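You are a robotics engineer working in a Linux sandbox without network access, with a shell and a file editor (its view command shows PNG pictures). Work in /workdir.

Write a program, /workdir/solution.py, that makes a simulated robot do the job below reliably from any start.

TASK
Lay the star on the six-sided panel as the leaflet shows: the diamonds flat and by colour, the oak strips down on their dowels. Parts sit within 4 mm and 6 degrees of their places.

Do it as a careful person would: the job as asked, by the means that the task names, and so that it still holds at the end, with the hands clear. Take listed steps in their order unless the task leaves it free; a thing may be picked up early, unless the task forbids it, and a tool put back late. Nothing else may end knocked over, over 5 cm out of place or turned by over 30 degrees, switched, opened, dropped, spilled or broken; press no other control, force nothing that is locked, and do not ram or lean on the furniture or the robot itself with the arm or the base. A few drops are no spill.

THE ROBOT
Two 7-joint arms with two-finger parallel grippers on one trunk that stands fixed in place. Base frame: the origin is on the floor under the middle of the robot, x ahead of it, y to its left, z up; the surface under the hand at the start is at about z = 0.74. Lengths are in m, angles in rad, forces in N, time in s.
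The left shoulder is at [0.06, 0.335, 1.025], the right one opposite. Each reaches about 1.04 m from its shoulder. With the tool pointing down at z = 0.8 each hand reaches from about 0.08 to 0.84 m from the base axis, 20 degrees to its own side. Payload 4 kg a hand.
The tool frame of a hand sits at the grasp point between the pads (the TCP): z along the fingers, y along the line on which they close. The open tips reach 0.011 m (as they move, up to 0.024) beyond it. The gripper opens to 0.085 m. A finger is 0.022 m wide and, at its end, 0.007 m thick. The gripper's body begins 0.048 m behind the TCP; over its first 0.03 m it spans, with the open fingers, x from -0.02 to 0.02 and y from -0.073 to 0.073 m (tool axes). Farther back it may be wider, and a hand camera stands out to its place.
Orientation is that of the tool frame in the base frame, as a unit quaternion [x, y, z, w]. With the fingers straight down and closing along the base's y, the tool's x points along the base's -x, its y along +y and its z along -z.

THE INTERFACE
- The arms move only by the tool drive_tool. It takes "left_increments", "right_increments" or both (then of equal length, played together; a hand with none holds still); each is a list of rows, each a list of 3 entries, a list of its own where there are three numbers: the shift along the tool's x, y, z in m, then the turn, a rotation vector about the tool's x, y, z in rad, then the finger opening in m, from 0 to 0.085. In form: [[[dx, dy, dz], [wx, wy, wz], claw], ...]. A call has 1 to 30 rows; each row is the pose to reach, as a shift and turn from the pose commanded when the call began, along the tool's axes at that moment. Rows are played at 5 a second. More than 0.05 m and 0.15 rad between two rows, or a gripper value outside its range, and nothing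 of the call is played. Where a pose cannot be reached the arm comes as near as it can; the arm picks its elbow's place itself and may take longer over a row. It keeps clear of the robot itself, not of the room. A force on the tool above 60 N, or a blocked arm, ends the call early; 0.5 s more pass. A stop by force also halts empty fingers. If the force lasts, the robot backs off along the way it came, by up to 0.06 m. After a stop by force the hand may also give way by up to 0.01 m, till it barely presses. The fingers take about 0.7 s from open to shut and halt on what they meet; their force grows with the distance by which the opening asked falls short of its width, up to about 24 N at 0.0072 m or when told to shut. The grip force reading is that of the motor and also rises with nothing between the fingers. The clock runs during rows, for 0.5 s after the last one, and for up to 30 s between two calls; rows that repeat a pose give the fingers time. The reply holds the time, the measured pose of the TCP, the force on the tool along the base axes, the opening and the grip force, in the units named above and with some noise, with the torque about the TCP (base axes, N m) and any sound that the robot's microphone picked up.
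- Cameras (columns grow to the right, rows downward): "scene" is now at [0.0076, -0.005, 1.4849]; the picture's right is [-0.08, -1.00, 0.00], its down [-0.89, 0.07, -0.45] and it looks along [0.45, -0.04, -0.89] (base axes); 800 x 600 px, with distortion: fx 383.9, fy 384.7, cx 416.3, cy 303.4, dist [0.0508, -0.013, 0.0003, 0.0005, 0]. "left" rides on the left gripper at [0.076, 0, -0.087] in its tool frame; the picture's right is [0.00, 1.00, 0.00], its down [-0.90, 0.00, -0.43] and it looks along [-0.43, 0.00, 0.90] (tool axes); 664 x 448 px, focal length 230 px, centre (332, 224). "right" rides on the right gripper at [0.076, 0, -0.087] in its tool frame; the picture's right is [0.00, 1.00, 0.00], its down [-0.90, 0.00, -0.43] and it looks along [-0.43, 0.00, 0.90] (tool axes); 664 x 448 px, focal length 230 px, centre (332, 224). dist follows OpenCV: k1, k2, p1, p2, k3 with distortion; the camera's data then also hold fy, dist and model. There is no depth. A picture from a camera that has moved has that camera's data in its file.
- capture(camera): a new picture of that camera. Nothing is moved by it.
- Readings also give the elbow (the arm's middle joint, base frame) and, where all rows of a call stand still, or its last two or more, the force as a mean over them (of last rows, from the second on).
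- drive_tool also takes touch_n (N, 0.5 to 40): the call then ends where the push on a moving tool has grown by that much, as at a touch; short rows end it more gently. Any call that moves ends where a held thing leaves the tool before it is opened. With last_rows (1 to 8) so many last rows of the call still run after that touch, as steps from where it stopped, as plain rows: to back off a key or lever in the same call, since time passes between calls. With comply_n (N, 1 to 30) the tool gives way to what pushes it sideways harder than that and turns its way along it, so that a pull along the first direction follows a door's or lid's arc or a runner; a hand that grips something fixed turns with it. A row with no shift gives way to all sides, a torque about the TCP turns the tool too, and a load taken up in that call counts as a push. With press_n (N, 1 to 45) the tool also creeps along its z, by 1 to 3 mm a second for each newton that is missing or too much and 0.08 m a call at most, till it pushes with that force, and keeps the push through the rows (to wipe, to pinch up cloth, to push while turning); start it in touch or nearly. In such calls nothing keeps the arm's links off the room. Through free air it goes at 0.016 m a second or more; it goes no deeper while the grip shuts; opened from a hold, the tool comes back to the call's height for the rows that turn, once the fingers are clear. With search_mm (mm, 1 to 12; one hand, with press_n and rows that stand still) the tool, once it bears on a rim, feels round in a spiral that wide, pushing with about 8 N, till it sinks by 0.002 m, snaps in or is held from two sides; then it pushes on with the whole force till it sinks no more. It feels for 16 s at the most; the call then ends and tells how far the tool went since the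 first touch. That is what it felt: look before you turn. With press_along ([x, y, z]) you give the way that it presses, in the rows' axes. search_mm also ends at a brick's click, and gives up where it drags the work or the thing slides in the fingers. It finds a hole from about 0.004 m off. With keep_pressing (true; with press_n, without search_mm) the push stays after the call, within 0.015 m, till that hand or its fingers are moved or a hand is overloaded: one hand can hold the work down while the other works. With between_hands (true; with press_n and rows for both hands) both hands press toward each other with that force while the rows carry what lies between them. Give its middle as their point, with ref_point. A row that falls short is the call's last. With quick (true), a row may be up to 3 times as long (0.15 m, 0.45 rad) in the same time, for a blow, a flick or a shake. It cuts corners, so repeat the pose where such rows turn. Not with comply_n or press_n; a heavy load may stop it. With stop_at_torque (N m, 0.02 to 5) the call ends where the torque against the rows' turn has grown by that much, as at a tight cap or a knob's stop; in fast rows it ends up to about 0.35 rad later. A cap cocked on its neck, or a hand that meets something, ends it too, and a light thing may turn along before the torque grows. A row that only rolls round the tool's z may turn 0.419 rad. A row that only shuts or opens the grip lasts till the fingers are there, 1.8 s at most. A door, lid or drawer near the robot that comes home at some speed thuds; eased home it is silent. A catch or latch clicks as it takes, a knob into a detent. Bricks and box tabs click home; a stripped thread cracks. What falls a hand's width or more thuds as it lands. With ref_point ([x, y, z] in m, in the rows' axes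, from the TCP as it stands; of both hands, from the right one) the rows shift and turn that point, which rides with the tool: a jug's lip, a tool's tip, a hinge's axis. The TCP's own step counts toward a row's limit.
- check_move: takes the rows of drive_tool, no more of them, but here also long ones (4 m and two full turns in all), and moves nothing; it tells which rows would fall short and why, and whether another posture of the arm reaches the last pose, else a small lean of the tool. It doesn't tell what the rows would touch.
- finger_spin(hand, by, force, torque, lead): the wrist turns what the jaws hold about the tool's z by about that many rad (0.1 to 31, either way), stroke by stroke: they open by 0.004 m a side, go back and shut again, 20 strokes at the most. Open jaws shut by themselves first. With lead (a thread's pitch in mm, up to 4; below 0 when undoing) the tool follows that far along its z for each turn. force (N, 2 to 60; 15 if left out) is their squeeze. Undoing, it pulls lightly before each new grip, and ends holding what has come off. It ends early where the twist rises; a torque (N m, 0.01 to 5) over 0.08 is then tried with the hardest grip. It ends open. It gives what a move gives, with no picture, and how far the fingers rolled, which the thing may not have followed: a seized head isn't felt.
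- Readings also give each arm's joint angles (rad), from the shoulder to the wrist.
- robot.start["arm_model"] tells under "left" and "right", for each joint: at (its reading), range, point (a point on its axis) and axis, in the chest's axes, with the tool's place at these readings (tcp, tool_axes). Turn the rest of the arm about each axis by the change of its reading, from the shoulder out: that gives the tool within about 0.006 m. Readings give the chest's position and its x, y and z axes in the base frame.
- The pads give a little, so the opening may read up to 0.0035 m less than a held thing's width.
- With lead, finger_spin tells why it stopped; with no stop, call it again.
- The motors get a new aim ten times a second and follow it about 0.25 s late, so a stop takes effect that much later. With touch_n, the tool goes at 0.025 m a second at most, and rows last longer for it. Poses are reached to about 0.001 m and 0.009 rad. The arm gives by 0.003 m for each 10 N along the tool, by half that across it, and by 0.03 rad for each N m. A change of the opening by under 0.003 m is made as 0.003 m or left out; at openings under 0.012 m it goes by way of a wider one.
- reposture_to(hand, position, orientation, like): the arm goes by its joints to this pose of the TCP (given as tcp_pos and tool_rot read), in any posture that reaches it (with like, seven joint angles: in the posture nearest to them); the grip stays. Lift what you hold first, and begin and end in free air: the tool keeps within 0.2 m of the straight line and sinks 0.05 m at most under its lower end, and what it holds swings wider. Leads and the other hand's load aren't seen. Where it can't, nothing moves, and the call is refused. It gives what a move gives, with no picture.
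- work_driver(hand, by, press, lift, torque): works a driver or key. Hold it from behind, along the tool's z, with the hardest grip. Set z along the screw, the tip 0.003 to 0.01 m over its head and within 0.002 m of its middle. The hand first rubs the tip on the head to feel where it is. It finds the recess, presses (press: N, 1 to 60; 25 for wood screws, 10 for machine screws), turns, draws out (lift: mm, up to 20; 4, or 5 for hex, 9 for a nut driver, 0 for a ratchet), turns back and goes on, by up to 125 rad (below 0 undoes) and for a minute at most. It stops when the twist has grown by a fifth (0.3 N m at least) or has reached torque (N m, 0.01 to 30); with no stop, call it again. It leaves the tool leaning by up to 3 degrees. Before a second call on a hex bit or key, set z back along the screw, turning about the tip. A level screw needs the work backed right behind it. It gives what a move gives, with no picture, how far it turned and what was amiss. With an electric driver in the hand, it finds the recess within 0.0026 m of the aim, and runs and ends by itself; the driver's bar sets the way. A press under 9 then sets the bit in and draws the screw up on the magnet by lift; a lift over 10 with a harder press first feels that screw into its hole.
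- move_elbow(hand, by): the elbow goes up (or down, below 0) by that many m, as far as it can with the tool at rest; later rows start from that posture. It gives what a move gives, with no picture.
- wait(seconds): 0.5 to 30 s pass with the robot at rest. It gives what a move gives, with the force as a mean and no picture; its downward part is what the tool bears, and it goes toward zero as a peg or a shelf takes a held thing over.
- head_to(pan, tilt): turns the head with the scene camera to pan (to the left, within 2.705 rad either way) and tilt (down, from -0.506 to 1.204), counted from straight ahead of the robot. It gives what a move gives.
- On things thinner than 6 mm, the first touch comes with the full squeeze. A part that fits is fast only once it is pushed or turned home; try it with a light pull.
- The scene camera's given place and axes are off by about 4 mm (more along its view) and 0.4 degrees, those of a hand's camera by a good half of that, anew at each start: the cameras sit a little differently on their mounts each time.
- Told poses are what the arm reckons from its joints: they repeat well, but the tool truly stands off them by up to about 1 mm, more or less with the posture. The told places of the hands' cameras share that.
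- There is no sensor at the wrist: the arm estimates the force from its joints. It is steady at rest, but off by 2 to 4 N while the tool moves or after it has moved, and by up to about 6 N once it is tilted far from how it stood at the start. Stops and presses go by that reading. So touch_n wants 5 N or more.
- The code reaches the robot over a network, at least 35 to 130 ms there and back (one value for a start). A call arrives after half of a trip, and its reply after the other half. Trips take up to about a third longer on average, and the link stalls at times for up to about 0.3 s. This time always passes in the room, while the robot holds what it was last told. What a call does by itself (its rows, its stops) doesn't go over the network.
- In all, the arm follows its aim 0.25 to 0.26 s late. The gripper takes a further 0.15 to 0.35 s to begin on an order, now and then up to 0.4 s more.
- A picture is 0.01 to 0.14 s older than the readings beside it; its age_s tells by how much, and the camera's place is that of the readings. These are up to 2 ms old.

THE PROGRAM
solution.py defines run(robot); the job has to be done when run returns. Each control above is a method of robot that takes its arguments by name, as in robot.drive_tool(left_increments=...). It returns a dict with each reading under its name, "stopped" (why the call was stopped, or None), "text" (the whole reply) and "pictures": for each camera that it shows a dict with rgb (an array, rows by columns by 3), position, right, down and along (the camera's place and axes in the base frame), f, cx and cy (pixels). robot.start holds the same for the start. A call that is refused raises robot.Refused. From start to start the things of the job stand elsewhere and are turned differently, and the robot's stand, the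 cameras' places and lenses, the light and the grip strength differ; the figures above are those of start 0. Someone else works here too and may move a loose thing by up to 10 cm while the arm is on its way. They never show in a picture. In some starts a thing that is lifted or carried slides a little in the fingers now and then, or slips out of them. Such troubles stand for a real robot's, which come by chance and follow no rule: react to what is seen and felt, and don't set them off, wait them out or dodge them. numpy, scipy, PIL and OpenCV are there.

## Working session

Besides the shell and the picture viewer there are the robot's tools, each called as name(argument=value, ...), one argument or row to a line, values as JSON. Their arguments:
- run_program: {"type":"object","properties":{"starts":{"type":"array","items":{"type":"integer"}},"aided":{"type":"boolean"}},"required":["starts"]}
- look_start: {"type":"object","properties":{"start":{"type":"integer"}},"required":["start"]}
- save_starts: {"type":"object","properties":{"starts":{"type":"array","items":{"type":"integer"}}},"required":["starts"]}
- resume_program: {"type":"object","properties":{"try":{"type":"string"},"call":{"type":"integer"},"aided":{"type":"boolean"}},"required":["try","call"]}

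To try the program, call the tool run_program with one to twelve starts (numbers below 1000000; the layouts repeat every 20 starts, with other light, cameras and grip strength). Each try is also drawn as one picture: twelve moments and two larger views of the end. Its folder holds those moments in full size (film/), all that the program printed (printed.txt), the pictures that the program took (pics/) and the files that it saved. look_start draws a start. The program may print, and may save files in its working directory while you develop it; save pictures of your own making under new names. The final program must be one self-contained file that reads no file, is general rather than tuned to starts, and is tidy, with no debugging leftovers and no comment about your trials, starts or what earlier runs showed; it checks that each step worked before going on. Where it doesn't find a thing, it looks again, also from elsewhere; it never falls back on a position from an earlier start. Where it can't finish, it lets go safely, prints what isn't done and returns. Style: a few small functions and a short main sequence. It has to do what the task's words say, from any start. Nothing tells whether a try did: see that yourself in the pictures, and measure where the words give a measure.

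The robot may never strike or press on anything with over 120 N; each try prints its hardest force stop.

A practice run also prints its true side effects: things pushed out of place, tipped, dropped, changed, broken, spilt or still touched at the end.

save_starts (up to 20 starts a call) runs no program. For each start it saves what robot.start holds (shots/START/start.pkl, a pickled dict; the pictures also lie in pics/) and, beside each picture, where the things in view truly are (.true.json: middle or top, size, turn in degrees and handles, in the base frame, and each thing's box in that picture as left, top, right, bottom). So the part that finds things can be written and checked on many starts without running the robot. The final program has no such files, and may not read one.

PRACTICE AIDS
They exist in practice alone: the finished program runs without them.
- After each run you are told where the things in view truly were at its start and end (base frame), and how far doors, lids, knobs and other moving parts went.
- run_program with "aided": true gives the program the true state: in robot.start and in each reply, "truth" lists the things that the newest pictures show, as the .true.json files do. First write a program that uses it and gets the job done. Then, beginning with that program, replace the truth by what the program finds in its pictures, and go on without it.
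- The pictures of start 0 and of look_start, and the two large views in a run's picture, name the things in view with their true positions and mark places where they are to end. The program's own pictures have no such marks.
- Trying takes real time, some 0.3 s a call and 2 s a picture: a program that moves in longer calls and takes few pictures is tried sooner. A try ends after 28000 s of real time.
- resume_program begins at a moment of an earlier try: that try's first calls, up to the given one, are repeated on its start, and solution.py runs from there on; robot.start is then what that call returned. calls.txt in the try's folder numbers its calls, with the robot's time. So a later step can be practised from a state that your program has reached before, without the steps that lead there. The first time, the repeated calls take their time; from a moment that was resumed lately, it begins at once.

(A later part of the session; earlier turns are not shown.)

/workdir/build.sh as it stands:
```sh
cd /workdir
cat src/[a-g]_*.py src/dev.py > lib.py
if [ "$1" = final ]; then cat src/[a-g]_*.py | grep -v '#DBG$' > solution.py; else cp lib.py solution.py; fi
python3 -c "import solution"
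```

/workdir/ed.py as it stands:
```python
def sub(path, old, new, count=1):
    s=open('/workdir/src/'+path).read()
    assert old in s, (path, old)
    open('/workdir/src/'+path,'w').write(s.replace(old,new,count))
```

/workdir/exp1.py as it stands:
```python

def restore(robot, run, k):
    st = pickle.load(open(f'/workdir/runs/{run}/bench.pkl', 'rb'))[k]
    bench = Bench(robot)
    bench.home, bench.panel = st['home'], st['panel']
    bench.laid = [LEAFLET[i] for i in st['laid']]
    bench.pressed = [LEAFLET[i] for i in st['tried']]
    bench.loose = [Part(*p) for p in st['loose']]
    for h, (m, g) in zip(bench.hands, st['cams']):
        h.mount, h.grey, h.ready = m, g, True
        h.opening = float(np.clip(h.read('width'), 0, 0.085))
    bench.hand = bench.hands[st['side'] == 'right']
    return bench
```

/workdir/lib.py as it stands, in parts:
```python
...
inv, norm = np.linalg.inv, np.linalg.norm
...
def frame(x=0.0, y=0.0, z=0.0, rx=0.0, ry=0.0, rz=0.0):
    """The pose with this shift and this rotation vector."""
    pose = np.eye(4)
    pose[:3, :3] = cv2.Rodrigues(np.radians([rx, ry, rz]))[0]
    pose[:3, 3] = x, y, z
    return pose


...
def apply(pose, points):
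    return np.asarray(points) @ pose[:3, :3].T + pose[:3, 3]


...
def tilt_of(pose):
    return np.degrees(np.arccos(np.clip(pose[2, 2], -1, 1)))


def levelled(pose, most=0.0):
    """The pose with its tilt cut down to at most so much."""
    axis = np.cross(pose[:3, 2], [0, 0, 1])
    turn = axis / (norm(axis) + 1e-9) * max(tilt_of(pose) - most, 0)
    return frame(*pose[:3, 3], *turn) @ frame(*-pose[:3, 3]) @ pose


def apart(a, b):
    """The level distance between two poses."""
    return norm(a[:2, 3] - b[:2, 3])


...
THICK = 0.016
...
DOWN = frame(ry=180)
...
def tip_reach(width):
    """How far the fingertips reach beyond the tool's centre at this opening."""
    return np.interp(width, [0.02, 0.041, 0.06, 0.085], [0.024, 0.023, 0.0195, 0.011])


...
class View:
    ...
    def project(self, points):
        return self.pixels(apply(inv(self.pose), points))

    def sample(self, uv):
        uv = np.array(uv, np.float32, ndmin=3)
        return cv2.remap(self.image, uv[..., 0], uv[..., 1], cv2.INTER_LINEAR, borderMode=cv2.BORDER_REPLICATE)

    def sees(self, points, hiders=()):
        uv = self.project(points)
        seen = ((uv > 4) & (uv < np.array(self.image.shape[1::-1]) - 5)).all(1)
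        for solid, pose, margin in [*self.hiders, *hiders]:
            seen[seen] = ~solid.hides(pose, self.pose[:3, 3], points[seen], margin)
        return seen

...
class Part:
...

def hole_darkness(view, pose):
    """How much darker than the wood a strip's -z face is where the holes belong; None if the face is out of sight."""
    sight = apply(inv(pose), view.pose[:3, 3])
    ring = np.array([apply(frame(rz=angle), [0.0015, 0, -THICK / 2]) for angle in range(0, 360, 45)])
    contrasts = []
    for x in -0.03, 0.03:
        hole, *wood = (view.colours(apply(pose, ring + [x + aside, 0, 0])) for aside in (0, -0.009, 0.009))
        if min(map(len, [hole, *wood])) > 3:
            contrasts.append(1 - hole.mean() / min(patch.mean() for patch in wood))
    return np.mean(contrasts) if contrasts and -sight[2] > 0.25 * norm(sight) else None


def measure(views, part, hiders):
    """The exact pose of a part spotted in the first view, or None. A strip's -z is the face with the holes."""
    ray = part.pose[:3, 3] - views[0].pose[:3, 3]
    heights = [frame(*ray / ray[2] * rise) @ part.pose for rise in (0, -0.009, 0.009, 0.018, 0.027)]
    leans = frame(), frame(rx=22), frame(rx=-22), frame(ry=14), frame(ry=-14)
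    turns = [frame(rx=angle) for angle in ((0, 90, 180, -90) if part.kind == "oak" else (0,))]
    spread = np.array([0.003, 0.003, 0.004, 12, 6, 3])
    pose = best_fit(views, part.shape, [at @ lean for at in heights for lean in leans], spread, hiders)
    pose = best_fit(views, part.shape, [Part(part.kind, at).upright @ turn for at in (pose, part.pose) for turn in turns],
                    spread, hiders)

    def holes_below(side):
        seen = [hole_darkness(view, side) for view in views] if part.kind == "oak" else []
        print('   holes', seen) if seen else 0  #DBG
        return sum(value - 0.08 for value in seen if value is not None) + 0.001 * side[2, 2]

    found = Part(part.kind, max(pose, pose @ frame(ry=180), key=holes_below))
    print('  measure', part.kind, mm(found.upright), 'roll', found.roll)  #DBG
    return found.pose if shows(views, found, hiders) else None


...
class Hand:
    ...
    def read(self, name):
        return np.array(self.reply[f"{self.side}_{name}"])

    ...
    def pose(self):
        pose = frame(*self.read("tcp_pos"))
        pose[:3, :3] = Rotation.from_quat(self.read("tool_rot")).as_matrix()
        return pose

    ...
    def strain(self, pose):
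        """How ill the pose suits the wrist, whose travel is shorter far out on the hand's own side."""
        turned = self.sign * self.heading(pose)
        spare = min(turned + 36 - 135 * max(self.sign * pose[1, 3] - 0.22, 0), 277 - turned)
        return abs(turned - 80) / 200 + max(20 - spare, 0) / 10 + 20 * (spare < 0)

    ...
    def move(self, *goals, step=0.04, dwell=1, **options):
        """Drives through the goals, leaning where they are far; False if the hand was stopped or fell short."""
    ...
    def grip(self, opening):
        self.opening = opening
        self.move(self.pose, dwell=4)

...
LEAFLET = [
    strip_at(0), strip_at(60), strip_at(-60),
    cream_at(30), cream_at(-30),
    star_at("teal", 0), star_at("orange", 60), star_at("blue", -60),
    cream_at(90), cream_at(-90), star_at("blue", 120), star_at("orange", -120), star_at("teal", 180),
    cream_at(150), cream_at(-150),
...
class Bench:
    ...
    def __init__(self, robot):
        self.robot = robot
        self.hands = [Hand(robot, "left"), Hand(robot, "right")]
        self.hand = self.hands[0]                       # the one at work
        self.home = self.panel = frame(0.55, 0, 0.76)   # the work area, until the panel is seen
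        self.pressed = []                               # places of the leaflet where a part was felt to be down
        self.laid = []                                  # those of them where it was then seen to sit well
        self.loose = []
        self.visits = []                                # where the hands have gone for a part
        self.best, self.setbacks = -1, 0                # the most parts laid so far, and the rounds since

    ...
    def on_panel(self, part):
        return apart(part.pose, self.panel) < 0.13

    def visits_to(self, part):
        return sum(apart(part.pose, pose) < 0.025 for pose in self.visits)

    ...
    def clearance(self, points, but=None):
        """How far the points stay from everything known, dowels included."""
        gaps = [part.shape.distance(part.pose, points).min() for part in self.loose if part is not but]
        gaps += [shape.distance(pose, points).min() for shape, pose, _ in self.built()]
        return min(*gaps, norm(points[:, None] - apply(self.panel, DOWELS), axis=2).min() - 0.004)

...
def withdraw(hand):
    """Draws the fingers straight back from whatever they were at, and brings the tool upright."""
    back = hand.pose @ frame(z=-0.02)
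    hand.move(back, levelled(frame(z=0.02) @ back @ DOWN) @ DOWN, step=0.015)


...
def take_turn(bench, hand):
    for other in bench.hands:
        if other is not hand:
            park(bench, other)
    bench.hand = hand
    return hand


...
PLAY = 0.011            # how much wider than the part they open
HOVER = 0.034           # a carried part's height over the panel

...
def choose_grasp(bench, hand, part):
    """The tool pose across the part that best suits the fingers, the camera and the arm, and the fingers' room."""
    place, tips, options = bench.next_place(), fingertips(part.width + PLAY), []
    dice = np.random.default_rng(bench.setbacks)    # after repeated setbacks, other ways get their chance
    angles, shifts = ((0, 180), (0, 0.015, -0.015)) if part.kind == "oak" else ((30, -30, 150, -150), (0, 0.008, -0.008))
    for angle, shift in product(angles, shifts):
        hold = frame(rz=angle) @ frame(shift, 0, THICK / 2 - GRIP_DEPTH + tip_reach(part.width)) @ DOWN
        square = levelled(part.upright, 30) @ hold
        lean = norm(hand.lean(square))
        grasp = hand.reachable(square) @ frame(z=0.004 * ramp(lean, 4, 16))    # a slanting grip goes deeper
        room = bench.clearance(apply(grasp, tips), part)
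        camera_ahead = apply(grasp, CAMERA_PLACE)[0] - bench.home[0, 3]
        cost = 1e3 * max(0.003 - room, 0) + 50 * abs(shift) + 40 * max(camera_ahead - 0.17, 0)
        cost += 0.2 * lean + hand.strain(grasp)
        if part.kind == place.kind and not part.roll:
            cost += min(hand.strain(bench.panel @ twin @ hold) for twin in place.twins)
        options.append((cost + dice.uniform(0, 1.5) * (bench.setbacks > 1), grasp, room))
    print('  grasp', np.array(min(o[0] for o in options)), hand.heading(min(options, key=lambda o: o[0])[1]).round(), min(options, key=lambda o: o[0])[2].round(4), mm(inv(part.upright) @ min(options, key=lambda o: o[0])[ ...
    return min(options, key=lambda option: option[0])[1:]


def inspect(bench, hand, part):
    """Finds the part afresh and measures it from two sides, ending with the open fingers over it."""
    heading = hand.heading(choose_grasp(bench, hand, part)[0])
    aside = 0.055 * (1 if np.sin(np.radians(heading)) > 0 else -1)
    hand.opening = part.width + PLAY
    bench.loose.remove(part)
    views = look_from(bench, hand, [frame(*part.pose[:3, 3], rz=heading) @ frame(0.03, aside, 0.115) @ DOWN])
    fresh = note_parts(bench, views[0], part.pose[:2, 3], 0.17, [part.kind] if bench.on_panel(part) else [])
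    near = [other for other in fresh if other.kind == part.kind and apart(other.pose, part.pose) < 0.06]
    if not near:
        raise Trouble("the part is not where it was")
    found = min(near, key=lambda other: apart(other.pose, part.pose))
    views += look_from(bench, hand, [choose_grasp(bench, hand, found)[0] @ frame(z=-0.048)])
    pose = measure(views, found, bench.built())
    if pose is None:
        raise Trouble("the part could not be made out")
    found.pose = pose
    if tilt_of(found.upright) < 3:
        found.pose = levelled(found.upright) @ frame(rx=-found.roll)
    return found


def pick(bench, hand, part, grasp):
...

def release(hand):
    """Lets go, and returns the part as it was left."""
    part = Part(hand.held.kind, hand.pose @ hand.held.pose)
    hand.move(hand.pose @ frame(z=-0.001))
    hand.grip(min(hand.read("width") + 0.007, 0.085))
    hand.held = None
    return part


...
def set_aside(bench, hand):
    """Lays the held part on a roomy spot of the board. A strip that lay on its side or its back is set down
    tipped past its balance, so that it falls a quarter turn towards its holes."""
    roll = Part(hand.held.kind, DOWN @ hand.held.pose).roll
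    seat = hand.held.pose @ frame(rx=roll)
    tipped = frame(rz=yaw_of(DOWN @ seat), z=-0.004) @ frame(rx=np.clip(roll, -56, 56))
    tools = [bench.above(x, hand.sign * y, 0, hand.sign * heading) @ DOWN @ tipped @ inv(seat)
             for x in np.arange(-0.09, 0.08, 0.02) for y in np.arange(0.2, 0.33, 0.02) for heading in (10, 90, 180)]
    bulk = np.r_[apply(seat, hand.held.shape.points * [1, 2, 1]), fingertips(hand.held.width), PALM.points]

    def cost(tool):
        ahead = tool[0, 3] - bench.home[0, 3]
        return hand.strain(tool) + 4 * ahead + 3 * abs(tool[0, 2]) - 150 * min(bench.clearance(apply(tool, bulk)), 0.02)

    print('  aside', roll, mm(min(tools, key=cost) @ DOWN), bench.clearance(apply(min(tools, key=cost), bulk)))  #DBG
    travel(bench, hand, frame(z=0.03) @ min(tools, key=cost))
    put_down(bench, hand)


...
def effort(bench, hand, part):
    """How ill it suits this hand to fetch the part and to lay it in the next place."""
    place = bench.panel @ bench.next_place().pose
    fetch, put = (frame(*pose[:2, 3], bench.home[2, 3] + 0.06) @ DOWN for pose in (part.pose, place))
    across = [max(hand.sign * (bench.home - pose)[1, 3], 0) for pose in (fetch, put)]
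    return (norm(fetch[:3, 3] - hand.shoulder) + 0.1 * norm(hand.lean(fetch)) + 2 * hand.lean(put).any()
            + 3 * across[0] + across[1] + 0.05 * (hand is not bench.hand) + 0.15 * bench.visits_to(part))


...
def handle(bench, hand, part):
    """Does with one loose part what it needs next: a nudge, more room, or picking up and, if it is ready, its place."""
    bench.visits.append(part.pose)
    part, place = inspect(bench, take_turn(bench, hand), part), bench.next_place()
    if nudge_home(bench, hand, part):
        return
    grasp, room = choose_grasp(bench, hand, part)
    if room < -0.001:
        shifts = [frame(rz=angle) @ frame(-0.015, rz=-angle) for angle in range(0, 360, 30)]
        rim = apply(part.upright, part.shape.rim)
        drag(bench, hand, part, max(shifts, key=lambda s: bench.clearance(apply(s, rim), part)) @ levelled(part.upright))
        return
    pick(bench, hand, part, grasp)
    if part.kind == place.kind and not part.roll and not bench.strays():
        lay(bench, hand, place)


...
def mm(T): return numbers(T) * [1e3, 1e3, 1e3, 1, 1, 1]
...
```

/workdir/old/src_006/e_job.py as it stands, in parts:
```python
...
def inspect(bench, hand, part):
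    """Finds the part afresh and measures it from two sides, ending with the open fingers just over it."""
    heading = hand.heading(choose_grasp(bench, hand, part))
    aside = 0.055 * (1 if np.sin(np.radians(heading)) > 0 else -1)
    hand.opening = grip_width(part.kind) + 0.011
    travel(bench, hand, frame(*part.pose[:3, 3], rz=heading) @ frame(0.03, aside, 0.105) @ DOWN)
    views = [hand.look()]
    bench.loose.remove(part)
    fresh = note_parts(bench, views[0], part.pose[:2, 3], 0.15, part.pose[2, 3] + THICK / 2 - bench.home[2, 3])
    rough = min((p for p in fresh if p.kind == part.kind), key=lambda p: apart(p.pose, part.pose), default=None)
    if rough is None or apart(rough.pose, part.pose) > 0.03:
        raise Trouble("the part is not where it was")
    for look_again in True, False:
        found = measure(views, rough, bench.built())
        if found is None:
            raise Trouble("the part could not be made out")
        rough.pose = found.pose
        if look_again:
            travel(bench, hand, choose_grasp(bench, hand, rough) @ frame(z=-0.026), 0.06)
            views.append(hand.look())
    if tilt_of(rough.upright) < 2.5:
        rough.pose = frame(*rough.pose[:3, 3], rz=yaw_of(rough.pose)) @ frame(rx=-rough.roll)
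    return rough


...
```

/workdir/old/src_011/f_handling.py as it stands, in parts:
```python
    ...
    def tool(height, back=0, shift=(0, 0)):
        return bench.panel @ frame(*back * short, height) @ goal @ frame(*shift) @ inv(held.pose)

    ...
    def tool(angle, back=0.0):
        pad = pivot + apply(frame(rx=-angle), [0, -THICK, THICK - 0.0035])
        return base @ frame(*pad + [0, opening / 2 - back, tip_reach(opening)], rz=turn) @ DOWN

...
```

```bash
cd /workdir && python3 - <<'E'
from ed import sub
s=open('src/c_parts.py').read()
a=s.index('def hole_darkness'); b=s.index('def measure')
s=s[:a]+'''def hole_marks(view, pose):
    """For each hole of a strip that should be in sight, how uneven the wood is there."""
    sight = apply(inv(pose), view.pose[:3, 3])
    patch = np.array([[(x, y, -THICK / 2) for x in np.linspace(-0.008, 0.008, 17)] for y in (-0.002, 0, 0.002)])
    for hole in apply(pose, [patch - [0.03, 0, 0], patch + [0.03, 0, 0]]):
        if -sight[2] > 0.2 * norm(sight) and view.sees(hole.reshape(-1, 3)).all():
            shade = np.log(view.sample(view.project(hole)).mean(-1) + 10)
            yield np.std(shade - np.linspace(shade[:, 0], shade[:, -1], 17).T)


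'''+s[b:]
open('src/c_parts.py','w').write(s)
sub('c_parts.py','''        seen = [hole_darkness(view, side) for view in views] if part.kind == "oak" else []
        print('   holes', seen) if seen else 0  #DBG
        return sum(value - 0.08 for value in seen if value is not None) + 0.001 * side[2, 2]
''','''        marks = [mark for view in views for mark in hole_marks(view, side) if part.kind == "oak"]
        print('   holes', np.array(marks) * 100) if marks else 0  #DBG
        return sum(mark - (0.15 if side[2, 2] < -0.7 else 0.04) for mark in marks) + 0.001 * side[2, 2]
''')
sub('f_handling.py','aside = 0.055 *','aside = 0.085 *')
sub('f_handling.py','frame(0.03, aside, 0.115)','frame(0.03, aside, 0.105)')
sub('f_handling.py','''        found.pose = levelled(found.upright) @ frame(rx=-found.roll)
''','''        found.pose = levelled(found.upright) @ frame(rx=-found.roll)
    elif tilt_of(found.upright) > LEVEL:
        found.pose = found.upright    # which face is up is judged once it has been laid flat
''')
sub('f_handling.py','''HOVER = 0.034 ''','''LEVEL = 5               # a part that is tilted more is first laid flat on the board
HOVER = 0.034 ''')
sub('f_handling.py','''    hand.move(hand.pose @ frame(z=-0.001))
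    hand.grip(min''','''    hand.grip(min''')
sub('f_handling.py','''    release(hand)
    press_down''','''    hand.move(hand.pose @ frame(z=-0.001))
    release(hand)
    press_down''')
sub('f_handling.py','np.clip(roll, -56, 56)','np.clip(roll, -51.5, 51.5)')
sub('f_handling.py','np.arange(-0.09, 0.08, 0.02) for y in np.arange(0.2, 0.33, 0.02)','np.arange(-0.09, 0.1, 0.02) for y in np.arange(0.2, 0.37, 0.02)')
sub('f_handling.py','''        ahead = tool[0, 3] - bench.home[0, 3]
        return hand.strain(tool) + 4 * ahead + 3 * abs(tool[0, 2]) - 150 * min(bench.clearance(apply(tool, bulk)), 0.02)
''','''        spot = Part(hand.held.kind, tool @ seat)
        return (hand.strain(tool) + 10 * abs(tool[0, 2]) + 3 * norm(tool[:2, 3]) + 0.3 * bench.visits_to(spot)
                - 150 * min(bench.clearance(apply(tool, bulk)), 0.02))
''')
sub('f_handling.py','''        hold = frame(rz=angle) @ frame(shift, 0, THICK / 2 - GRIP_DEPTH + tip_reach(part.width)) @ DOWN
''','''        hold = frame(rz=angle) @ frame(shift, 0, THICK / 2 - depth + tip_reach(part.width)) @ DOWN
''')
sub('f_handling.py','''    for angle, shift in product(angles, shifts):''','''    depth = GRIP_DEPTH - 0.001 * bool(part.roll)
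    for angle, shift in product(angles, shifts):''')
sub('g_main.py','part.kind == place.kind and not part.roll and not','part.kind == place.kind and tilt_of(part.pose) <= LEVEL and not')
E
sh build.sh
cat > exp2.py <<'E'

def run(robot):
    global GRIP_DEPTH
    bench = restore(robot, '011_start5', 2)
    hand = take_turn(bench, bench.hands[0])
    near = lambda x, y: min(bench.loose, key=lambda p: apart(p.pose, frame(x, y)))
    part = inspect(bench, hand, near(0.669, 0.291))
    for k in range(8):
        GRIP_DEPTH = 0.008 if k % 2 else 0.007
        if not part.roll:
            part.pose = part.pose @ frame(rx=90 if k % 4 else -90)
        print('TIP', k, 'roll', part.roll)
        pick(bench, hand, part, choose_grasp(bench, hand, part)[0])
        set_aside(bench, hand)
        print('   left at', mm(bench.loose[-1].pose)[:3])
        withdraw(hand)
        part = inspect(bench, hand, bench.loose[-1])
E
cat lib.py exp1.py exp2.py > solution.py
```

```text
(no output)
```

resume_program(
  try="011_start5",
  call=94,
)

```text
start 5: the program crashed; ended at 231 s after 22 calls; force stops 0; side effects: star tile1 is still touched; picture: runs/018_start5/film.png
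truly, at the start (base frame, m): oak edge strip middle [0.667, -0.134, 0.748], turned 89.0 degrees; oak edge strip middle [0.669, 0.291, 0.748], turned 97.0 degrees; oak edge strip middle [0.662, -0.286, 0.755], turned -162.0 degrees; oak edge strip middle [0.628, 0.451, 0.757], turned 178.0 degrees; oak edge strip middle [0.572, -0.213, 0.757], turned -90.0 degrees; oak edge strip middle [0.572, 0.357, 0.757], turned -90.0 degrees; teal diamond middle [0.49, -0.123, 0.757], turned -6.0 degrees; orange diamond middle [0.385, 0.362, 0.757], turned 1.0 degrees; blue diamond middle [0.49, 0.457, 0.757], turned -5.0 degrees; teal diamond middle [0.379, -0.348, 0.757], turned 33.0 degrees; orange diamond middle [0.385, 0.267, 0.757], turned -4.0 degrees; blue diamond middle [0.49, -0.218, 0.757], turned 3.0 degrees; cream diamond middle [0.338, -0.117, 0.757], turned 85.0 degrees; cream diamond middle [0.353, -0.251, 0.757], turned 156.0 degrees; cream diamond middle [0.385, 0.457, 0.757], turned -2.0 degrees; cream diamond middle [0.49, 0.267, 0.757], turned 5.0 degrees
truly, at the end (base frame, m): oak edge strip middle [0.577, 0.074, 0.769], turned -90.0 degrees; oak edge strip middle [0.393, 0.334, 0.757], turned -171.0 degrees; oak edge strip middle [0.662, -0.286, 0.755], turned -162.0 degrees; oak edge strip middle [0.628, 0.451, 0.757], turned 178.0 degrees; oak edge strip middle [0.53, 0.153, 0.769], turned -30.0 degrees; oak edge strip middle [0.572, 0.357, 0.757], turned -90.0 degrees; teal diamond middle [0.49, -0.123, 0.757], turned -6.0 degrees; orange diamond middle [0.385, 0.366, 0.757], turned 1.0 degrees; blue diamond middle [0.49, 0.457, 0.757], turned -5.0 degrees; teal diamond middle [0.379, -0.348, 0.757], turned 33.0 degrees; orange diamond middle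 [0.385, 0.264, 0.757], turned -4.0 degrees; blue diamond middle [0.49, -0.218, 0.757], turned 3.0 degrees; cream diamond middle [0.338, -0.117, 0.757], turned 85.0 degrees; cream diamond middle [0.353, -0.251, 0.757], turned 156.0 degrees; cream diamond middle [0.385, 0.457, 0.757], turned -2.0 degrees; cream diamond middle [0.49, 0.267, 0.757], turned 5.0 degrees
  grasp 1.3348455791484408 100.0 0.0529 [ -0.   0.  25.   0.  -0. 180.]
  view 0 left 182.6
   spot oak 0.58 [663.74 287.   754.6  -80.  ]
  grasp 1.3348455791484453 100.0 0.0528 [ -0.   0.  25.   0.  -0. 180.]
  view 1 left 185.2
   holes [11.08  8.3 ]
  measure oak [669.31 291.41 748.07  -1.31  -0.91  97.4 ] roll -90
   shows oak [(101, 0.89), (62, 0.92)] 124 1.0
TIP 0 roll -90
  grasp 1.057964093206563 97.0 0.0561 [ 0.  0. 26.  0. -0. -0.]
  gripped 0.0159 [-0.24 -0.42  0.37  0.25 -0.07 -0.14]
  aside -90 [ 394.59  312.2   772.56   -0.09   78.19 -162.1 ] 0.0012247236321728597
   left at [395.01 332.14 764.82]
  grasp 8.384338164250375 -0.0 -0.0038 [-14.99   3.72  24.73   0.02  13.44 179.5 ]
  view 2 left 213.5
   spot oak 0.46 [393.01 330.14 754.6   10.  ]
  grasp 7.551362491172823 190.0 -0.0029 [ 15.   0.  25.   0.  -0. 180.]
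  view 3 left 221.4
   holes [10.38 12.11]
  measure oak [ 393.59  334.3   756.39   -0.35    3.75 -170.51] roll -90
   shows oak [(101, 0.85), (62, 0.9)] 124 0.89
TIP 1 roll -90
  grasp 8.23258119532244 9.0 -0.0049 [  0.   0.  25.   0.  -0. 180.]
Traceback (most recent call last):
  File "solution.py", line 1061, in run
    pick(bench, hand, part, choose_grasp(bench, hand, part)[0])
    ~~~~^^^^^^^^^^^^^^^^^^^^^^^^^^^^^^^^^^^^^^^^^^^^^^^^^^^^^^^
  File "solution.py", line 769, in pick
    raise Trouble("the fingers met something")
<run_path>.Trouble: the fingers met something
```

```bash
cd /workdir && grep -vE "spot|shows|grasp|view|gripped" runs/018_start5/printed.txt | cut -c1-150 | head -100
```

```text
   holes [11.08  8.3 ]
  measure oak [669.31 291.41 748.07  -1.31  -0.91  97.4 ] roll -90
TIP 0 roll -90
  aside -90 [ 394.59  312.2   772.56   -0.09   78.19 -162.1 ] 0.0012247236321728597
   left at [395.01 332.14 764.82]
   holes [10.38 12.11]
  measure oak [ 393.59  334.3   756.39   -0.35    3.75 -170.51] roll -90
TIP 1 roll -90
Traceback (most recent call last):
  File "solution.py", line 1061, in run
  File "solution.py", line 769, in pick
    raise Trouble("the fingers met something")
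<run_path>.Trouble: the fingers met something
```

```bash
cd /workdir && python3 - <<'E'
from ed import sub
sub('e_bench.py','''        self.visits = []                                # where the hands have gone for a part''','''        self.visits = []                                # where the hands have gone for a part; what is still there waits''')
sub('g_main.py','''    grasp, room = choose_grasp(bench, hand, part)
''','''    if part.roll and not bench.on_panel(part) and bench.visits_to(part) < 5:
        bench.visits += [part.pose] * 5    # turning it over takes room, so any other strip comes first
        return
    grasp, room = choose_grasp(bench, hand, part)
''')
sub('g_main.py','0.15 * bench.visits_to(part)','0.25 * bench.visits_to(part)')
E
sh build.sh; grep -E " 2(5[0-9]|6[0-3])\.[0-9] s" runs/017_start5/calls.txt
cat > exp2.py <<'E'

def run(robot):
    global GRIP_DEPTH
    bench = restore(robot, '011_start5', 2)
    hand = take_turn(bench, bench.hands[0])
    near = lambda x, y: min(bench.loose, key=lambda p: apart(p.pose, frame(x, y)))
    bench.loose.remove(near(0.49, 0.267)); bench.loose.remove(near(0.385, 0.267)); bench.laid += [LEAFLET[3], LEAFLET[6]]
    part = inspect(bench, hand, near(0.669, 0.291))
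    for k in range(8):
        GRIP_DEPTH = 0.008 if k % 2 else 0.007
        if not part.roll:
            part.pose = part.pose @ frame(rx=90 if k % 4 else -90)
        print('TIP', k, 'roll', part.roll)
        pick(bench, hand, part, choose_grasp(bench, hand, part)[0])
        set_aside(bench, hand)
        print('   left at', mm(bench.loose[-1].pose)[:3])
        withdraw(hand)
        part = inspect(bench, hand, bench.loose[-1])
E
cat lib.py exp1.py exp2.py > solution.py
```

```text
134 250.3 s drive_tool
135 251.7 s drive_tool
136 253.9 s drive_tool
137 256.4 s drive_tool
138 258.0 s drive_tool
139 259.6 s drive_tool
140 262.0 s drive_tool
141 262.1 s capture
```

resume_program(
  try="017_start5",
  call=139,
)

```text
start 5: the program crashed; ended at 397 s after 51 calls; force stops 0; side effects: star strip1 is still touched; picture: runs/019_start5/film.png
truly, at the start (base frame, m): oak edge strip middle [0.667, -0.134, 0.748], turned 89.0 degrees; oak edge strip middle [0.669, 0.291, 0.748], turned 97.0 degrees; oak edge strip middle [0.662, -0.286, 0.755], turned -162.0 degrees; oak edge strip middle [0.628, 0.451, 0.757], turned 178.0 degrees; oak edge strip middle [0.572, -0.213, 0.757], turned -90.0 degrees; oak edge strip middle [0.572, 0.357, 0.757], turned -90.0 degrees; teal diamond middle [0.49, -0.123, 0.757], turned -6.0 degrees; orange diamond middle [0.385, 0.362, 0.757], turned 1.0 degrees; blue diamond middle [0.49, 0.457, 0.757], turned -5.0 degrees; teal diamond middle [0.379, -0.348, 0.757], turned 33.0 degrees; orange diamond middle [0.385, 0.267, 0.757], turned -4.0 degrees; blue diamond middle [0.49, -0.218, 0.757], turned 3.0 degrees; cream diamond middle [0.338, -0.117, 0.757], turned 85.0 degrees; cream diamond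 middle [0.353, -0.251, 0.757], turned 156.0 degrees; cream diamond middle [0.385, 0.457, 0.757], turned -2.0 degrees; cream diamond middle [0.49, 0.267, 0.757], turned 5.0 degrees
truly, at the end (base frame, m): oak edge strip middle [0.578, 0.074, 0.769], turned -90.0 degrees; oak edge strip middle [0.416, 0.297, 0.807], turned -93.0 degrees; oak edge strip middle [0.662, -0.286, 0.755], turned -162.0 degrees; oak edge strip middle [0.628, 0.451, 0.757], turned 178.0 degrees; oak edge strip middle [0.531, 0.153, 0.769], turned -30.0 degrees; oak edge strip middle [0.572, 0.357, 0.757], turned -90.0 degrees; teal diamond middle [0.49, -0.123, 0.757], turned -6.0 degrees; orange diamond middle [0.384, 0.364, 0.757], turned 2.0 degrees; blue diamond middle [0.49, 0.457, 0.757], turned -5.0 degrees; teal diamond middle [0.379, -0.348, 0.757], turned 33.0 degrees; orange diamond middle [0.506, 0.109, 0.769], turned 60.0 degrees; blue diamond middle [0.49, -0.218, 0.757], turned 3.0 degrees; cream diamond middle [0.338, -0.117, 0.757], turned 85.0 degrees; cream diamond middle [0.353, -0.251, 0.757], turned 156.0 degrees; cream diamond middle [0.385, 0.457, 0.757], turned -2.0 degrees; cream diamond middle [0.549, 0.109, 0.769], turned 120.0 degrees

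  measure oak [ 413.35  304.15  755.39   -0.31   -1.28 -179.67] roll 0
   shows oak [(116, 0.75), (87, 0.88)] 124 0.89
TIP 1 roll -90
  grasp 0.3983789128299625 0.0 0.0158 [  0.  -0.  25.   0.   0. 180.]
  gripped 0.0159 [ 0.15  0.65 -0.31 -0.11 -0.11  0.32]
  aside -90 [434.98 312.06 772.35   0.16  78.18 162.08] 0.004497632583980362
   left at [435.5  291.21 762.93]
  grasp 0.8509980900560068 180.0 0.047 [ -0.03   3.57  23.73  -0.13  13.44 179.5 ]
  view 4 left 331.3
   spot oak 0.42 [435.5  289.21 754.6    0.  ]
  grasp 0.8504900251089467 180.0 0.0401 [  0.   0.  24.   0.  -0. 180.]
  view 5 left 333.9
   holes [0.59 0.54 0.83 0.77]
  measure oak [434.75 287.82 755.12  -0.21  -0.11   1.27] roll 0
   shows oak [(101, 0.95), (87, 0.69)] 124 0.81
TIP 2 roll -90
  grasp 0.39364871613611624 1.0 0.0409 [-0.  0. 26.  0. -0.  0.]
  gripped 0.0159 [-0.46  0.37  0.22  0.   -0.34 -0.1 ]
  aside -90 [ 394.37  292.08  772.65   -0.49   78.13 -161.99] 0.011734582764526838
   left at [394.54 312.3  759.11]
  grasp 2.236255755234632 -0.0 0.0023 [-15.     3.5   24.76   0.02  12.63 179.56]
  view 6 left 371.6
   spot oak 0.47 [390.54 300.3  754.6    5.  ]
  grasp 0.8754900251089467 185.0 0.0133 [  0.  -0.  25.   0.  -0. 180.]
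  view 7 left 379.2
   holes [2.47 1.08]
  measure oak [ 394.09  303.97  756.64   -1.01    2.56 -179.51] roll 90
   shows oak [(116, 0.74), (84, 0.82)] 124 0.98
TIP 3 roll 90
  grasp 0.397672776999066 0.0 0.0139 [  0.  -0.  25.   0.  -0. 180.]
  gripped 0.0159 [-0.31 -0.27  0.64 -0.23  0.34  0.01]
  aside 90 [414.52 293.19 771.76  -0.48 -78.14 161.99] 0.011521129908864065
   SHORT left 396.8 [406.2  298.5  829.7  -19.86 -18.46  85.81] [  0.59   1.55   1.6    3.58  -5.17 -10.34] [ 1.1  0.8 -2.4] [-0.78  1.02 -1.5   2.53  1.75  1.15 -0.25] 0.0159 FELL SHORT
Traceback (most recent call last):
  File "solution.py", line 1066, in run
    set_aside(bench, hand)
    ~~~~~~~~~^^^^^^^^^^^^^
  File "solution.py", line 913, in set_aside
    travel(bench, hand, frame(z=0.03) @ min(tools, key=cost))
    ~~~~~~^^^^^^^^^^^^^^^^^^^^^^^^^^^^^^^^^^^^^^^^^^^^^^^^^^^
  File "solution.py", line 538, in travel
    raise Trouble("the part slipped out" if hand.held and not hand.holds() else "the hand did not arrive")
<run_path>.Trouble: the hand did not arrive
```

```bash
cd /workdir && grep -vE "spot|shows|grasp|view|gripped" runs/019_start5/printed.txt | cut -c1-150 | head -100
```

```text
   holes [15.2  10.52]
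  measure oak [669.07 291.33 748.71  -1.97  -1.09  97.3 ] roll -90
TIP 0 roll -90
  aside -90 [ 415.03  291.76  772.9    -0.58   78.12 -161.96] 0.010168497838847153
   left at [414.36 310.98 760.85]
   holes [0.75 0.69 0.4  0.76]
  measure oak [ 413.35  304.15  755.39   -0.31   -1.28 -179.67] roll 0
TIP 1 roll -90
  aside -90 [434.98 312.06 772.35   0.16  78.18 162.08] 0.004497632583980362
   left at [435.5  291.21 762.93]
   holes [0.59 0.54 0.83 0.77]
  measure oak [434.75 287.82 755.12  -0.21  -0.11   1.27] roll 0
TIP 2 roll -90
  aside -90 [ 394.37  292.08  772.65   -0.49   78.13 -161.99] 0.011734582764526838
   left at [394.54 312.3  759.11]
   holes [2.47 1.08]
  measure oak [ 394.09  303.97  756.64   -1.01    2.56 -179.51] roll 90
TIP 3 roll 90
  aside 90 [414.52 293.19 771.76  -0.48 -78.14 161.99] 0.011521129908864065
   SHORT left 396.8 [406.2  298.5  829.7  -19.86 -18.46  85.81] [  0.59   1.55   1.6    3.58  -5.17 -10.34] [ 1.1  0.8 -2.4] [-0.78  1.02 -1.5   2.53 
Traceback (most recent call last):
  File "solution.py", line 1066, in run
    set_aside(bench, hand)
    ~~~~~~~~~^^^^^^^^^^^^^
  File "solution.py", line 913, in set_aside
    travel(bench, hand, frame(z=0.03) @ min(tools, key=cost))
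    ~~~~~~^^^^^^^^^^^^^^^^^^^^^^^^^^^^^^^^^^^^^^^^^^^^^^^^^^^
  File "solution.py", line 538, in travel
    raise Trouble("the part slipped out" if hand.held and not hand.holds() else "the hand did not arrive")
<run_path>.Trouble: the hand did not arrive
```

```bash
cd /workdir; ls; wc -l src/*.py; cat build.sh; cat src/a_geom.py src/b_vision.py
```

```text
build.sh
dbg.py
ed.py
exp1.py
exp2.py
lib.py
lib0.py
m1.py
m2.py
m3.py
old
panels.pkl
pics
runs
sheet.py
shots
solution.py
src
start0
summ.py
t1.py
t2.py
t3.py
t4.py
t5.py
t6.py
t7.py
x.npy
  125 src/a_geom.py
  146 src/b_vision.py
   85 src/c_parts.py
   90 src/d_hand.py
   20 src/dev.py
  258 src/e_bench.py
  210 src/f_handling.py
  104 src/g_main.py
 1038 total
cd /workdir
cat src/[a-g]_*.py src/dev.py > lib.py
if [ "$1" = final ]; then cat src/[a-g]_*.py | grep -v '#DBG$' > solution.py; else cp lib.py solution.py; fi
python3 -c "import solution"
"""Lays the star top of the plant stand, step by step as its leaflet shows."""
from collections import Counter
from contextlib import suppress
from dataclasses import dataclass
from itertools import product

import cv2
import numpy as np
from scipy.spatial.transform import Rotation

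inv, norm = np.linalg.inv, np.linalg.norm


# ---------------------------------------------------------------- geometry (metres, degrees, 4 x 4 poses)

def frame(x=0.0, y=0.0, z=0.0, rx=0.0, ry=0.0, rz=0.0):
    """The pose with this shift and this rotation vector."""
    pose = np.eye(4)
    pose[:3, :3] = cv2.Rodrigues(np.radians([rx, ry, rz]))[0]
    pose[:3, 3] = x, y, z
    return pose


def numbers(pose):
    """The six numbers from which frame() builds this pose."""
    return np.r_[pose[:3, 3], Rotation.from_matrix(pose[:3, :3]).as_rotvec(degrees=True)]


def apply(pose, points):
    return np.asarray(points) @ pose[:3, :3].T + pose[:3, 3]


def yaw_of(pose):
    return np.degrees(np.arctan2(pose[1, 0], pose[0, 0]))


def tilt_of(pose):
    return np.degrees(np.arccos(np.clip(pose[2, 2], -1, 1)))


def levelled(pose, most=0.0):
    """The pose with its tilt cut down to at most so much."""
    axis = np.cross(pose[:3, 2], [0, 0, 1])
    turn = axis / (norm(axis) + 1e-9) * max(tilt_of(pose) - most, 0)
    return frame(*pose[:3, 3], *turn) @ frame(*-pose[:3, 3]) @ pose


def apart(a, b):
    """The level distance between two poses."""
    return norm(a[:2, 3] - b[:2, 3])


def ramp(value, low, high):
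    return np.clip((value - low) / (high - low), 0, 1)


class Prism:
    """A convex upright solid, with sample points along its edges."""

    def __init__(self, outline, low, high):
        self.outline = np.array(outline, float)
        n = len(outline)
        top, foot = np.c_[outline, np.full(n, high)], np.c_[outline, np.full(n, low)]
        sides = np.cross(np.roll(top, -1, 0) - top, [0, 0, 1])
        self.corners = np.r_[top, foot]
        self.normals = np.r_[sides / norm(sides, axis=1)[:, None], [[0, 0, 1], [0, 0, -1]]]
        self.offsets = (self.corners @ self.normals.T).max(0)
        points, along, faces = [], [], []
        for i in range(n):
            j = (i + 1) % n
            for a, b, pair in (top[i], top[j], (i, n)), (foot[i], foot[j], (i, n + 1)), (top[j], foot[j], (i, j)):
                count = int(np.sqrt(norm(b - a)) * 70)
                points += list(np.linspace(a, b, count + 2)[1:-1])
                along += [(b - a) / norm(b - a)] * count
                faces += [pair] * count
        self.points, self.along, self.faces = np.array(points), np.array(along), np.array(faces)
        self.on_rim = self.faces[:, 1] == n
        self.rim = self.points[self.on_rim]

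    def distance(self, pose, points):
        """How far each point lies outside the solid (below 0: inside)."""
        return (apply(inv(pose), points) @ self.normals.T - self.offsets).max(-1)

    def hides(self, pose, eye, points, margin):
        """Which points the solid, grown by the margin, hides from the eye."""
        back = inv(pose)
        start = apply(back, eye)
        rate = (apply(back, points) - start) @ self.normals.T + 1e-12
        reach = (self.offsets + margin - self.normals @ start) / rate
        return np.where(rate < 0, reach, 0).max(1) < np.where(rate > 0, reach, 1).min(1).clip(None, 1)


def box(x, ys, low, high):
    return Prism([(-x, min(ys)), (x, min(ys)), (x, max(ys)), (-x, max(ys))], low, high)


# ---------------------------------------------------------------- the kit and the gripper

THICK = 0.016
DOWEL_HEIGHT = 0.008
PANEL = Prism([apply(frame(rz=30 + 60 * k), [0.1147, 0, 0])[:2] for k in range(6)], -0.012, 0)
DIAMOND = Prism([(0.0408, 0), (0, 0.02355), (-0.0408, 0), (0, -0.02355)], -THICK / 2, THICK / 2)
STRIP = Prism([(0.057, 0.008), (-0.057, 0.008), (-0.0478, -0.008), (0.0478, -0.008)], -THICK / 2, THICK / 2)
DOWN = frame(ry=180)
CAMERA_PLACE = 0.076, 0, -0.087
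ARM, WRIST = 0.726, 0.33    # from the shoulder to the wrist with the elbow a little bent, and on to the pads


def shape_of(kind):
    return {"panel": PANEL, "oak": STRIP}.get(kind, DIAMOND)


def tip_reach(width):
    """How far the fingertips reach beyond the tool's centre at this opening."""
    return np.interp(width, [0.02, 0.041, 0.06, 0.085], [0.024, 0.023, 0.0195, 0.011])


def fingers(width):
    """The two fingers as boxes in the tool's frame."""
    tip = tip_reach(width)
    tiers = (0.011, 0.0075, tip), (0.013, 0.014, tip - 0.02), (0.02, 0.035, tip - 0.04)
    return [box(x, (s * width / 2, s * (width / 2 + thick)), -0.06, end) for x, thick, end in tiers for s in (1, -1)]


PALM = box(0.02, (-0.075, 0.075), -0.1, -0.045)


# ---------------------------------------------------------------- seeing

class View:
    """A picture with its camera. The mount corrects the camera's told place; the tool's fingers hide part of it."""

    def __init__(self, picture, mount=np.eye(4), grey=(1, 1, 1), tool=None, width=0.0):
        self.told = frame(*picture["position"])
        axes = np.c_[picture["right"], picture["down"], picture["along"]]
        self.told[:3, :3] = Rotation.from_matrix(axes).as_matrix()
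        self.pose, self.grey = self.told @ mount, np.array(grey, np.float32)
        self.focal = np.array([picture["f"], picture.get("fy", picture["f"])])
        self.centre = np.array([picture["cx"], picture["cy"]]) - 0.5
        self.radial = picture.get("dist", [0, 0])[:2]
        self.image = cv2.GaussianBlur(picture["rgb"].astype(np.float32), (0, 0), 0.6)
        self.tool = tool
        self.hiders = [] if tool is None else [(solid, tool, 0.001) for solid in [PALM, *fingers(width)]]

    def pixels(self, local):
        flat = local[..., :2] / np.maximum(local[..., 2:], 0.01)
        r2 = np.minimum((flat ** 2).sum(-1, keepdims=True), 3)
        return flat * (1 + self.radial[0] * r2 + self.radial[1] * r2 ** 2) * self.focal + self.centre

    def project(self, points):
        return self.pixels(apply(inv(self.pose), points))

    def sample(self, uv):
        uv = np.array(uv, np.float32, ndmin=3)
        return cv2.remap(self.image, uv[..., 0], uv[..., 1], cv2.INTER_LINEAR, borderMode=cv2.BORDER_REPLICATE)

    def sees(self, points, hiders=()):
        uv = self.project(points)
        seen = ((uv > 4) & (uv < np.array(self.image.shape[1::-1]) - 5)).all(1)
        for solid, pose, margin in [*self.hiders, *hiders]:
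            seen[seen] = ~solid.hides(pose, self.pose[:3, 3], points[seen], margin)
        return seen

    def colours(self, points, hiders=()):
        """The colours of those points that can be seen."""
        return self.sample(self.project(points))[0][self.sees(points, hiders)]


def likeness(rgb, grey, kind):
    """How well colours fit a kind of part, from 0 to 1, given the camera's grey."""
    red, green, blue = np.moveaxis(np.log(rgb / grey + 3), -1, 0)
    redder, yellower = red - green, green - blue
    teal, orange = ramp(-redder, 0.25, 0.45), ramp(redder - 0.6 * yellower, 0.1, 0.16)
    if kind == "cream":
        pale = np.maximum(ramp(yellower, 0.08, 0.13), ramp(rgb[..., 1], 235, 250))
        return pale * ramp(-yellower, -0.33, -0.27) * ramp(-redder, -0.17, -0.12) * (1 - teal)
    return {"teal": teal, "orange": orange, "blue": ramp(-yellower, 0.08, 0.17) * (1 - teal),
            "oak": ramp(redder + yellower, 0.6, 0.74) * (1 - orange), "panel": ramp(rgb.max(-1), 60, 150)}[kind]


def spot(view, kinds, centre, half, hiders=(), cell=0.002):
    """Rough poses of things whose tops lie in a level square: (score, kind, pose), best first."""
    ticks = np.arange(-half, half, cell)
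    grid = np.stack(np.meshgrid(ticks, ticks, 0.0, indexing="ij"), -1)[:, :, 0] + centre
    seen = view.sees(grid.reshape(-1, 3), hiders).reshape(grid.shape[:2])
    rgb = view.sample(view.project(grid))
    down, right = np.gradient(np.log(rgb + 30), axis=(0, 1))
    edges = ((down + 1j * right) ** 2).sum(-1)
    edges = edges / (abs(edges) + 0.003) * cv2.erode(seen.astype(np.uint8), None)
    layers = [cv2.GaussianBlur(part.astype(np.float32), (0, 0), 0.8) for part in (edges.real, edges.imag)]
    found = []
    for kind in kinds:
        shape = shape_of(kind)
        colour = (likeness(rgb, view.grey, kind) * seen).astype(np.float32)
        yaws = np.arange(-30, 30, 3) if kind == "panel" else np.arange(-90, 90, 5)
        scores = np.array([match_outline(layers, colour, shape, yaw, cell) for yaw in yaws])
        best = scores.max(0)
        for i, j in np.argwhere((best > 0.15) & (best == cv2.dilate(best, np.ones((11, 11))))):
            top = frame(*grid[i, j], rz=yaws[scores[:, i, j].argmax()])
            found.append((best[i, j], kind, top @ frame(z=-shape.corners[0, 2])))
    return sorted(found, key=lambda item: -item[0])


def match_outline(layers, colour, shape, yaw, cell):
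    """At every cell, how well the top face, turned so, meets edges along its rim and its colour within."""
    turn = frame(rz=yaw)
    radius = int(norm(shape.outline, axis=1).max() / cell) + 2
    cells = np.rint(apply(turn, shape.rim)[:, :2] / cell).astype(int) + radius
    along = apply(turn, shape.along[shape.on_rim])
    wanted = np.zeros((2 * radius + 1,) * 2, complex)
    np.add.at(wanted, tuple(cells.T), -(along[:, 0] + 1j * along[:, 1]) ** 2 / len(cells))
    face = cv2.fillConvexPoly(np.zeros(wanted.shape, np.float32), cv2.convexHull(cells[:, ::-1].astype(np.int32)), 1)
    real, imaginary, inside = (cv2.filter2D(layer, -1, kernel, borderType=cv2.BORDER_CONSTANT) for layer, kernel in
                               zip([*layers, colour], (wanted.real, wanted.imag, face / face.sum())))
    return (real + imaginary) * inside


def match_edges(view, shape, seen_as, reach, hiders):
    """For a shape posed in the camera's frame: its edge points in sight, their normals in the picture,
    the picture's edges within reach of them, and how clear these are."""
    eye = inv(seen_as)[:3, 3]
    breadth = (shape.normals @ eye - shape.offsets) / (eye @ eye) * view.focal[0] * THICK
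    keep = (breadth[shape.faces] > 1.5).any(1)
    keep[keep] = view.sees(apply(view.pose @ seen_as, shape.points[keep]), hiders)
    points = shape.points[keep]
    if len(points) == 0:
        return points, points[:, :2], points[:, :2], points[:, 0]
    uv = view.pixels(apply(seen_as, points))
    along = view.pixels(apply(seen_as, points + 0.001 * shape.along[keep])) - uv
    along /= norm(along, axis=1)[:, None] + 1e-9
    across = along[:, ::-1] * [-1, 1]
    steps = np.arange(-reach - 1, reach + 1.01, 0.5)
    line = uv[:, None] + steps[:, None] * across[:, None]
    profile = sum(view.sample(line + k * along[:, None]) for k in (-1.3, 0, 1.3)) / 3
    slope = norm(profile[:, 2:] - profile[:, :-2], axis=2) / (profile[:, 1:-1].max(2) + 60)
    before, mid, after = slope[:, :-2], slope[:, 1:-1], slope[:, 2:]
    peaks = np.where((mid >= before) & (mid > after), np.minimum(mid, 0.08 + 0.1 * mid), 0)
    peaks *= np.exp(-(steps[2:-2] / reach) ** 2)
    at = np.arange(len(points)), peaks.argmax(1)
    shift = steps[2:-2][at[1]] + 0.25 * ((before - after) / (before - 2 * mid + after - 1e-9))[at].clip(-1, 1)
    return points, across, uv + shift[:, None] * across, ramp(mid[at], 0.015, 0.05) * (peaks[at] > 0)


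def fit_edges(sights, spread, reaches):
    """Finds the unknowns that lay shapes' edges on those in the pictures, and how well each edge point then fits.

    A sight is (view, shape, a function from the unknowns to the shape's pose in the camera's frame, hiders).
    The spread says how far each unknown is expected to lie from 0; the reaches are search widths in pixels."""
    spread = np.array(spread, float)
    x = np.zeros(len(spread))

    def misses(values):
        return np.concatenate([((view.pixels(apply(model(values), points)) - edge) * across).sum(1)
                               for (view, _, model, _), (points, across, edge, _) in zip(sights, matches)])

    for reach in reaches:
        matches = [match_edges(view, shape, model(x), reach, hiders) for view, shape, model, hiders in sights]
        clear, miss = np.concatenate([match[3] for match in matches]), misses(x)
        slopes = np.array([(misses(x + 0.01 * step) - miss) / 0.01 for step in np.diag(spread)])
        change = np.zeros(len(x))
        for scale in reach / np.array([2, 4, 5, 5]):
            weighted = slopes * clear / (1 + ((miss + change @ slopes) / scale) ** 2) / (reach / 2) ** 2
            change = np.linalg.solve(weighted @ slopes.T + np.eye(len(x)), -weighted @ miss - x / spread)
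        x = x + change * spread
    return x, clear * np.exp(-(misses(x) / 0.9) ** 2)


def fit_pose(views, shape, guess, spread, hiders=(), reaches=(6, 4, 2.5, 2)):
    sights = [(view, shape, lambda x, seen=inv(view.pose) @ guess: seen @ frame(*x), hiders) for view in views]
    x, fits = fit_edges(sights, spread, reaches)
    return guess @ frame(*x), fits
```

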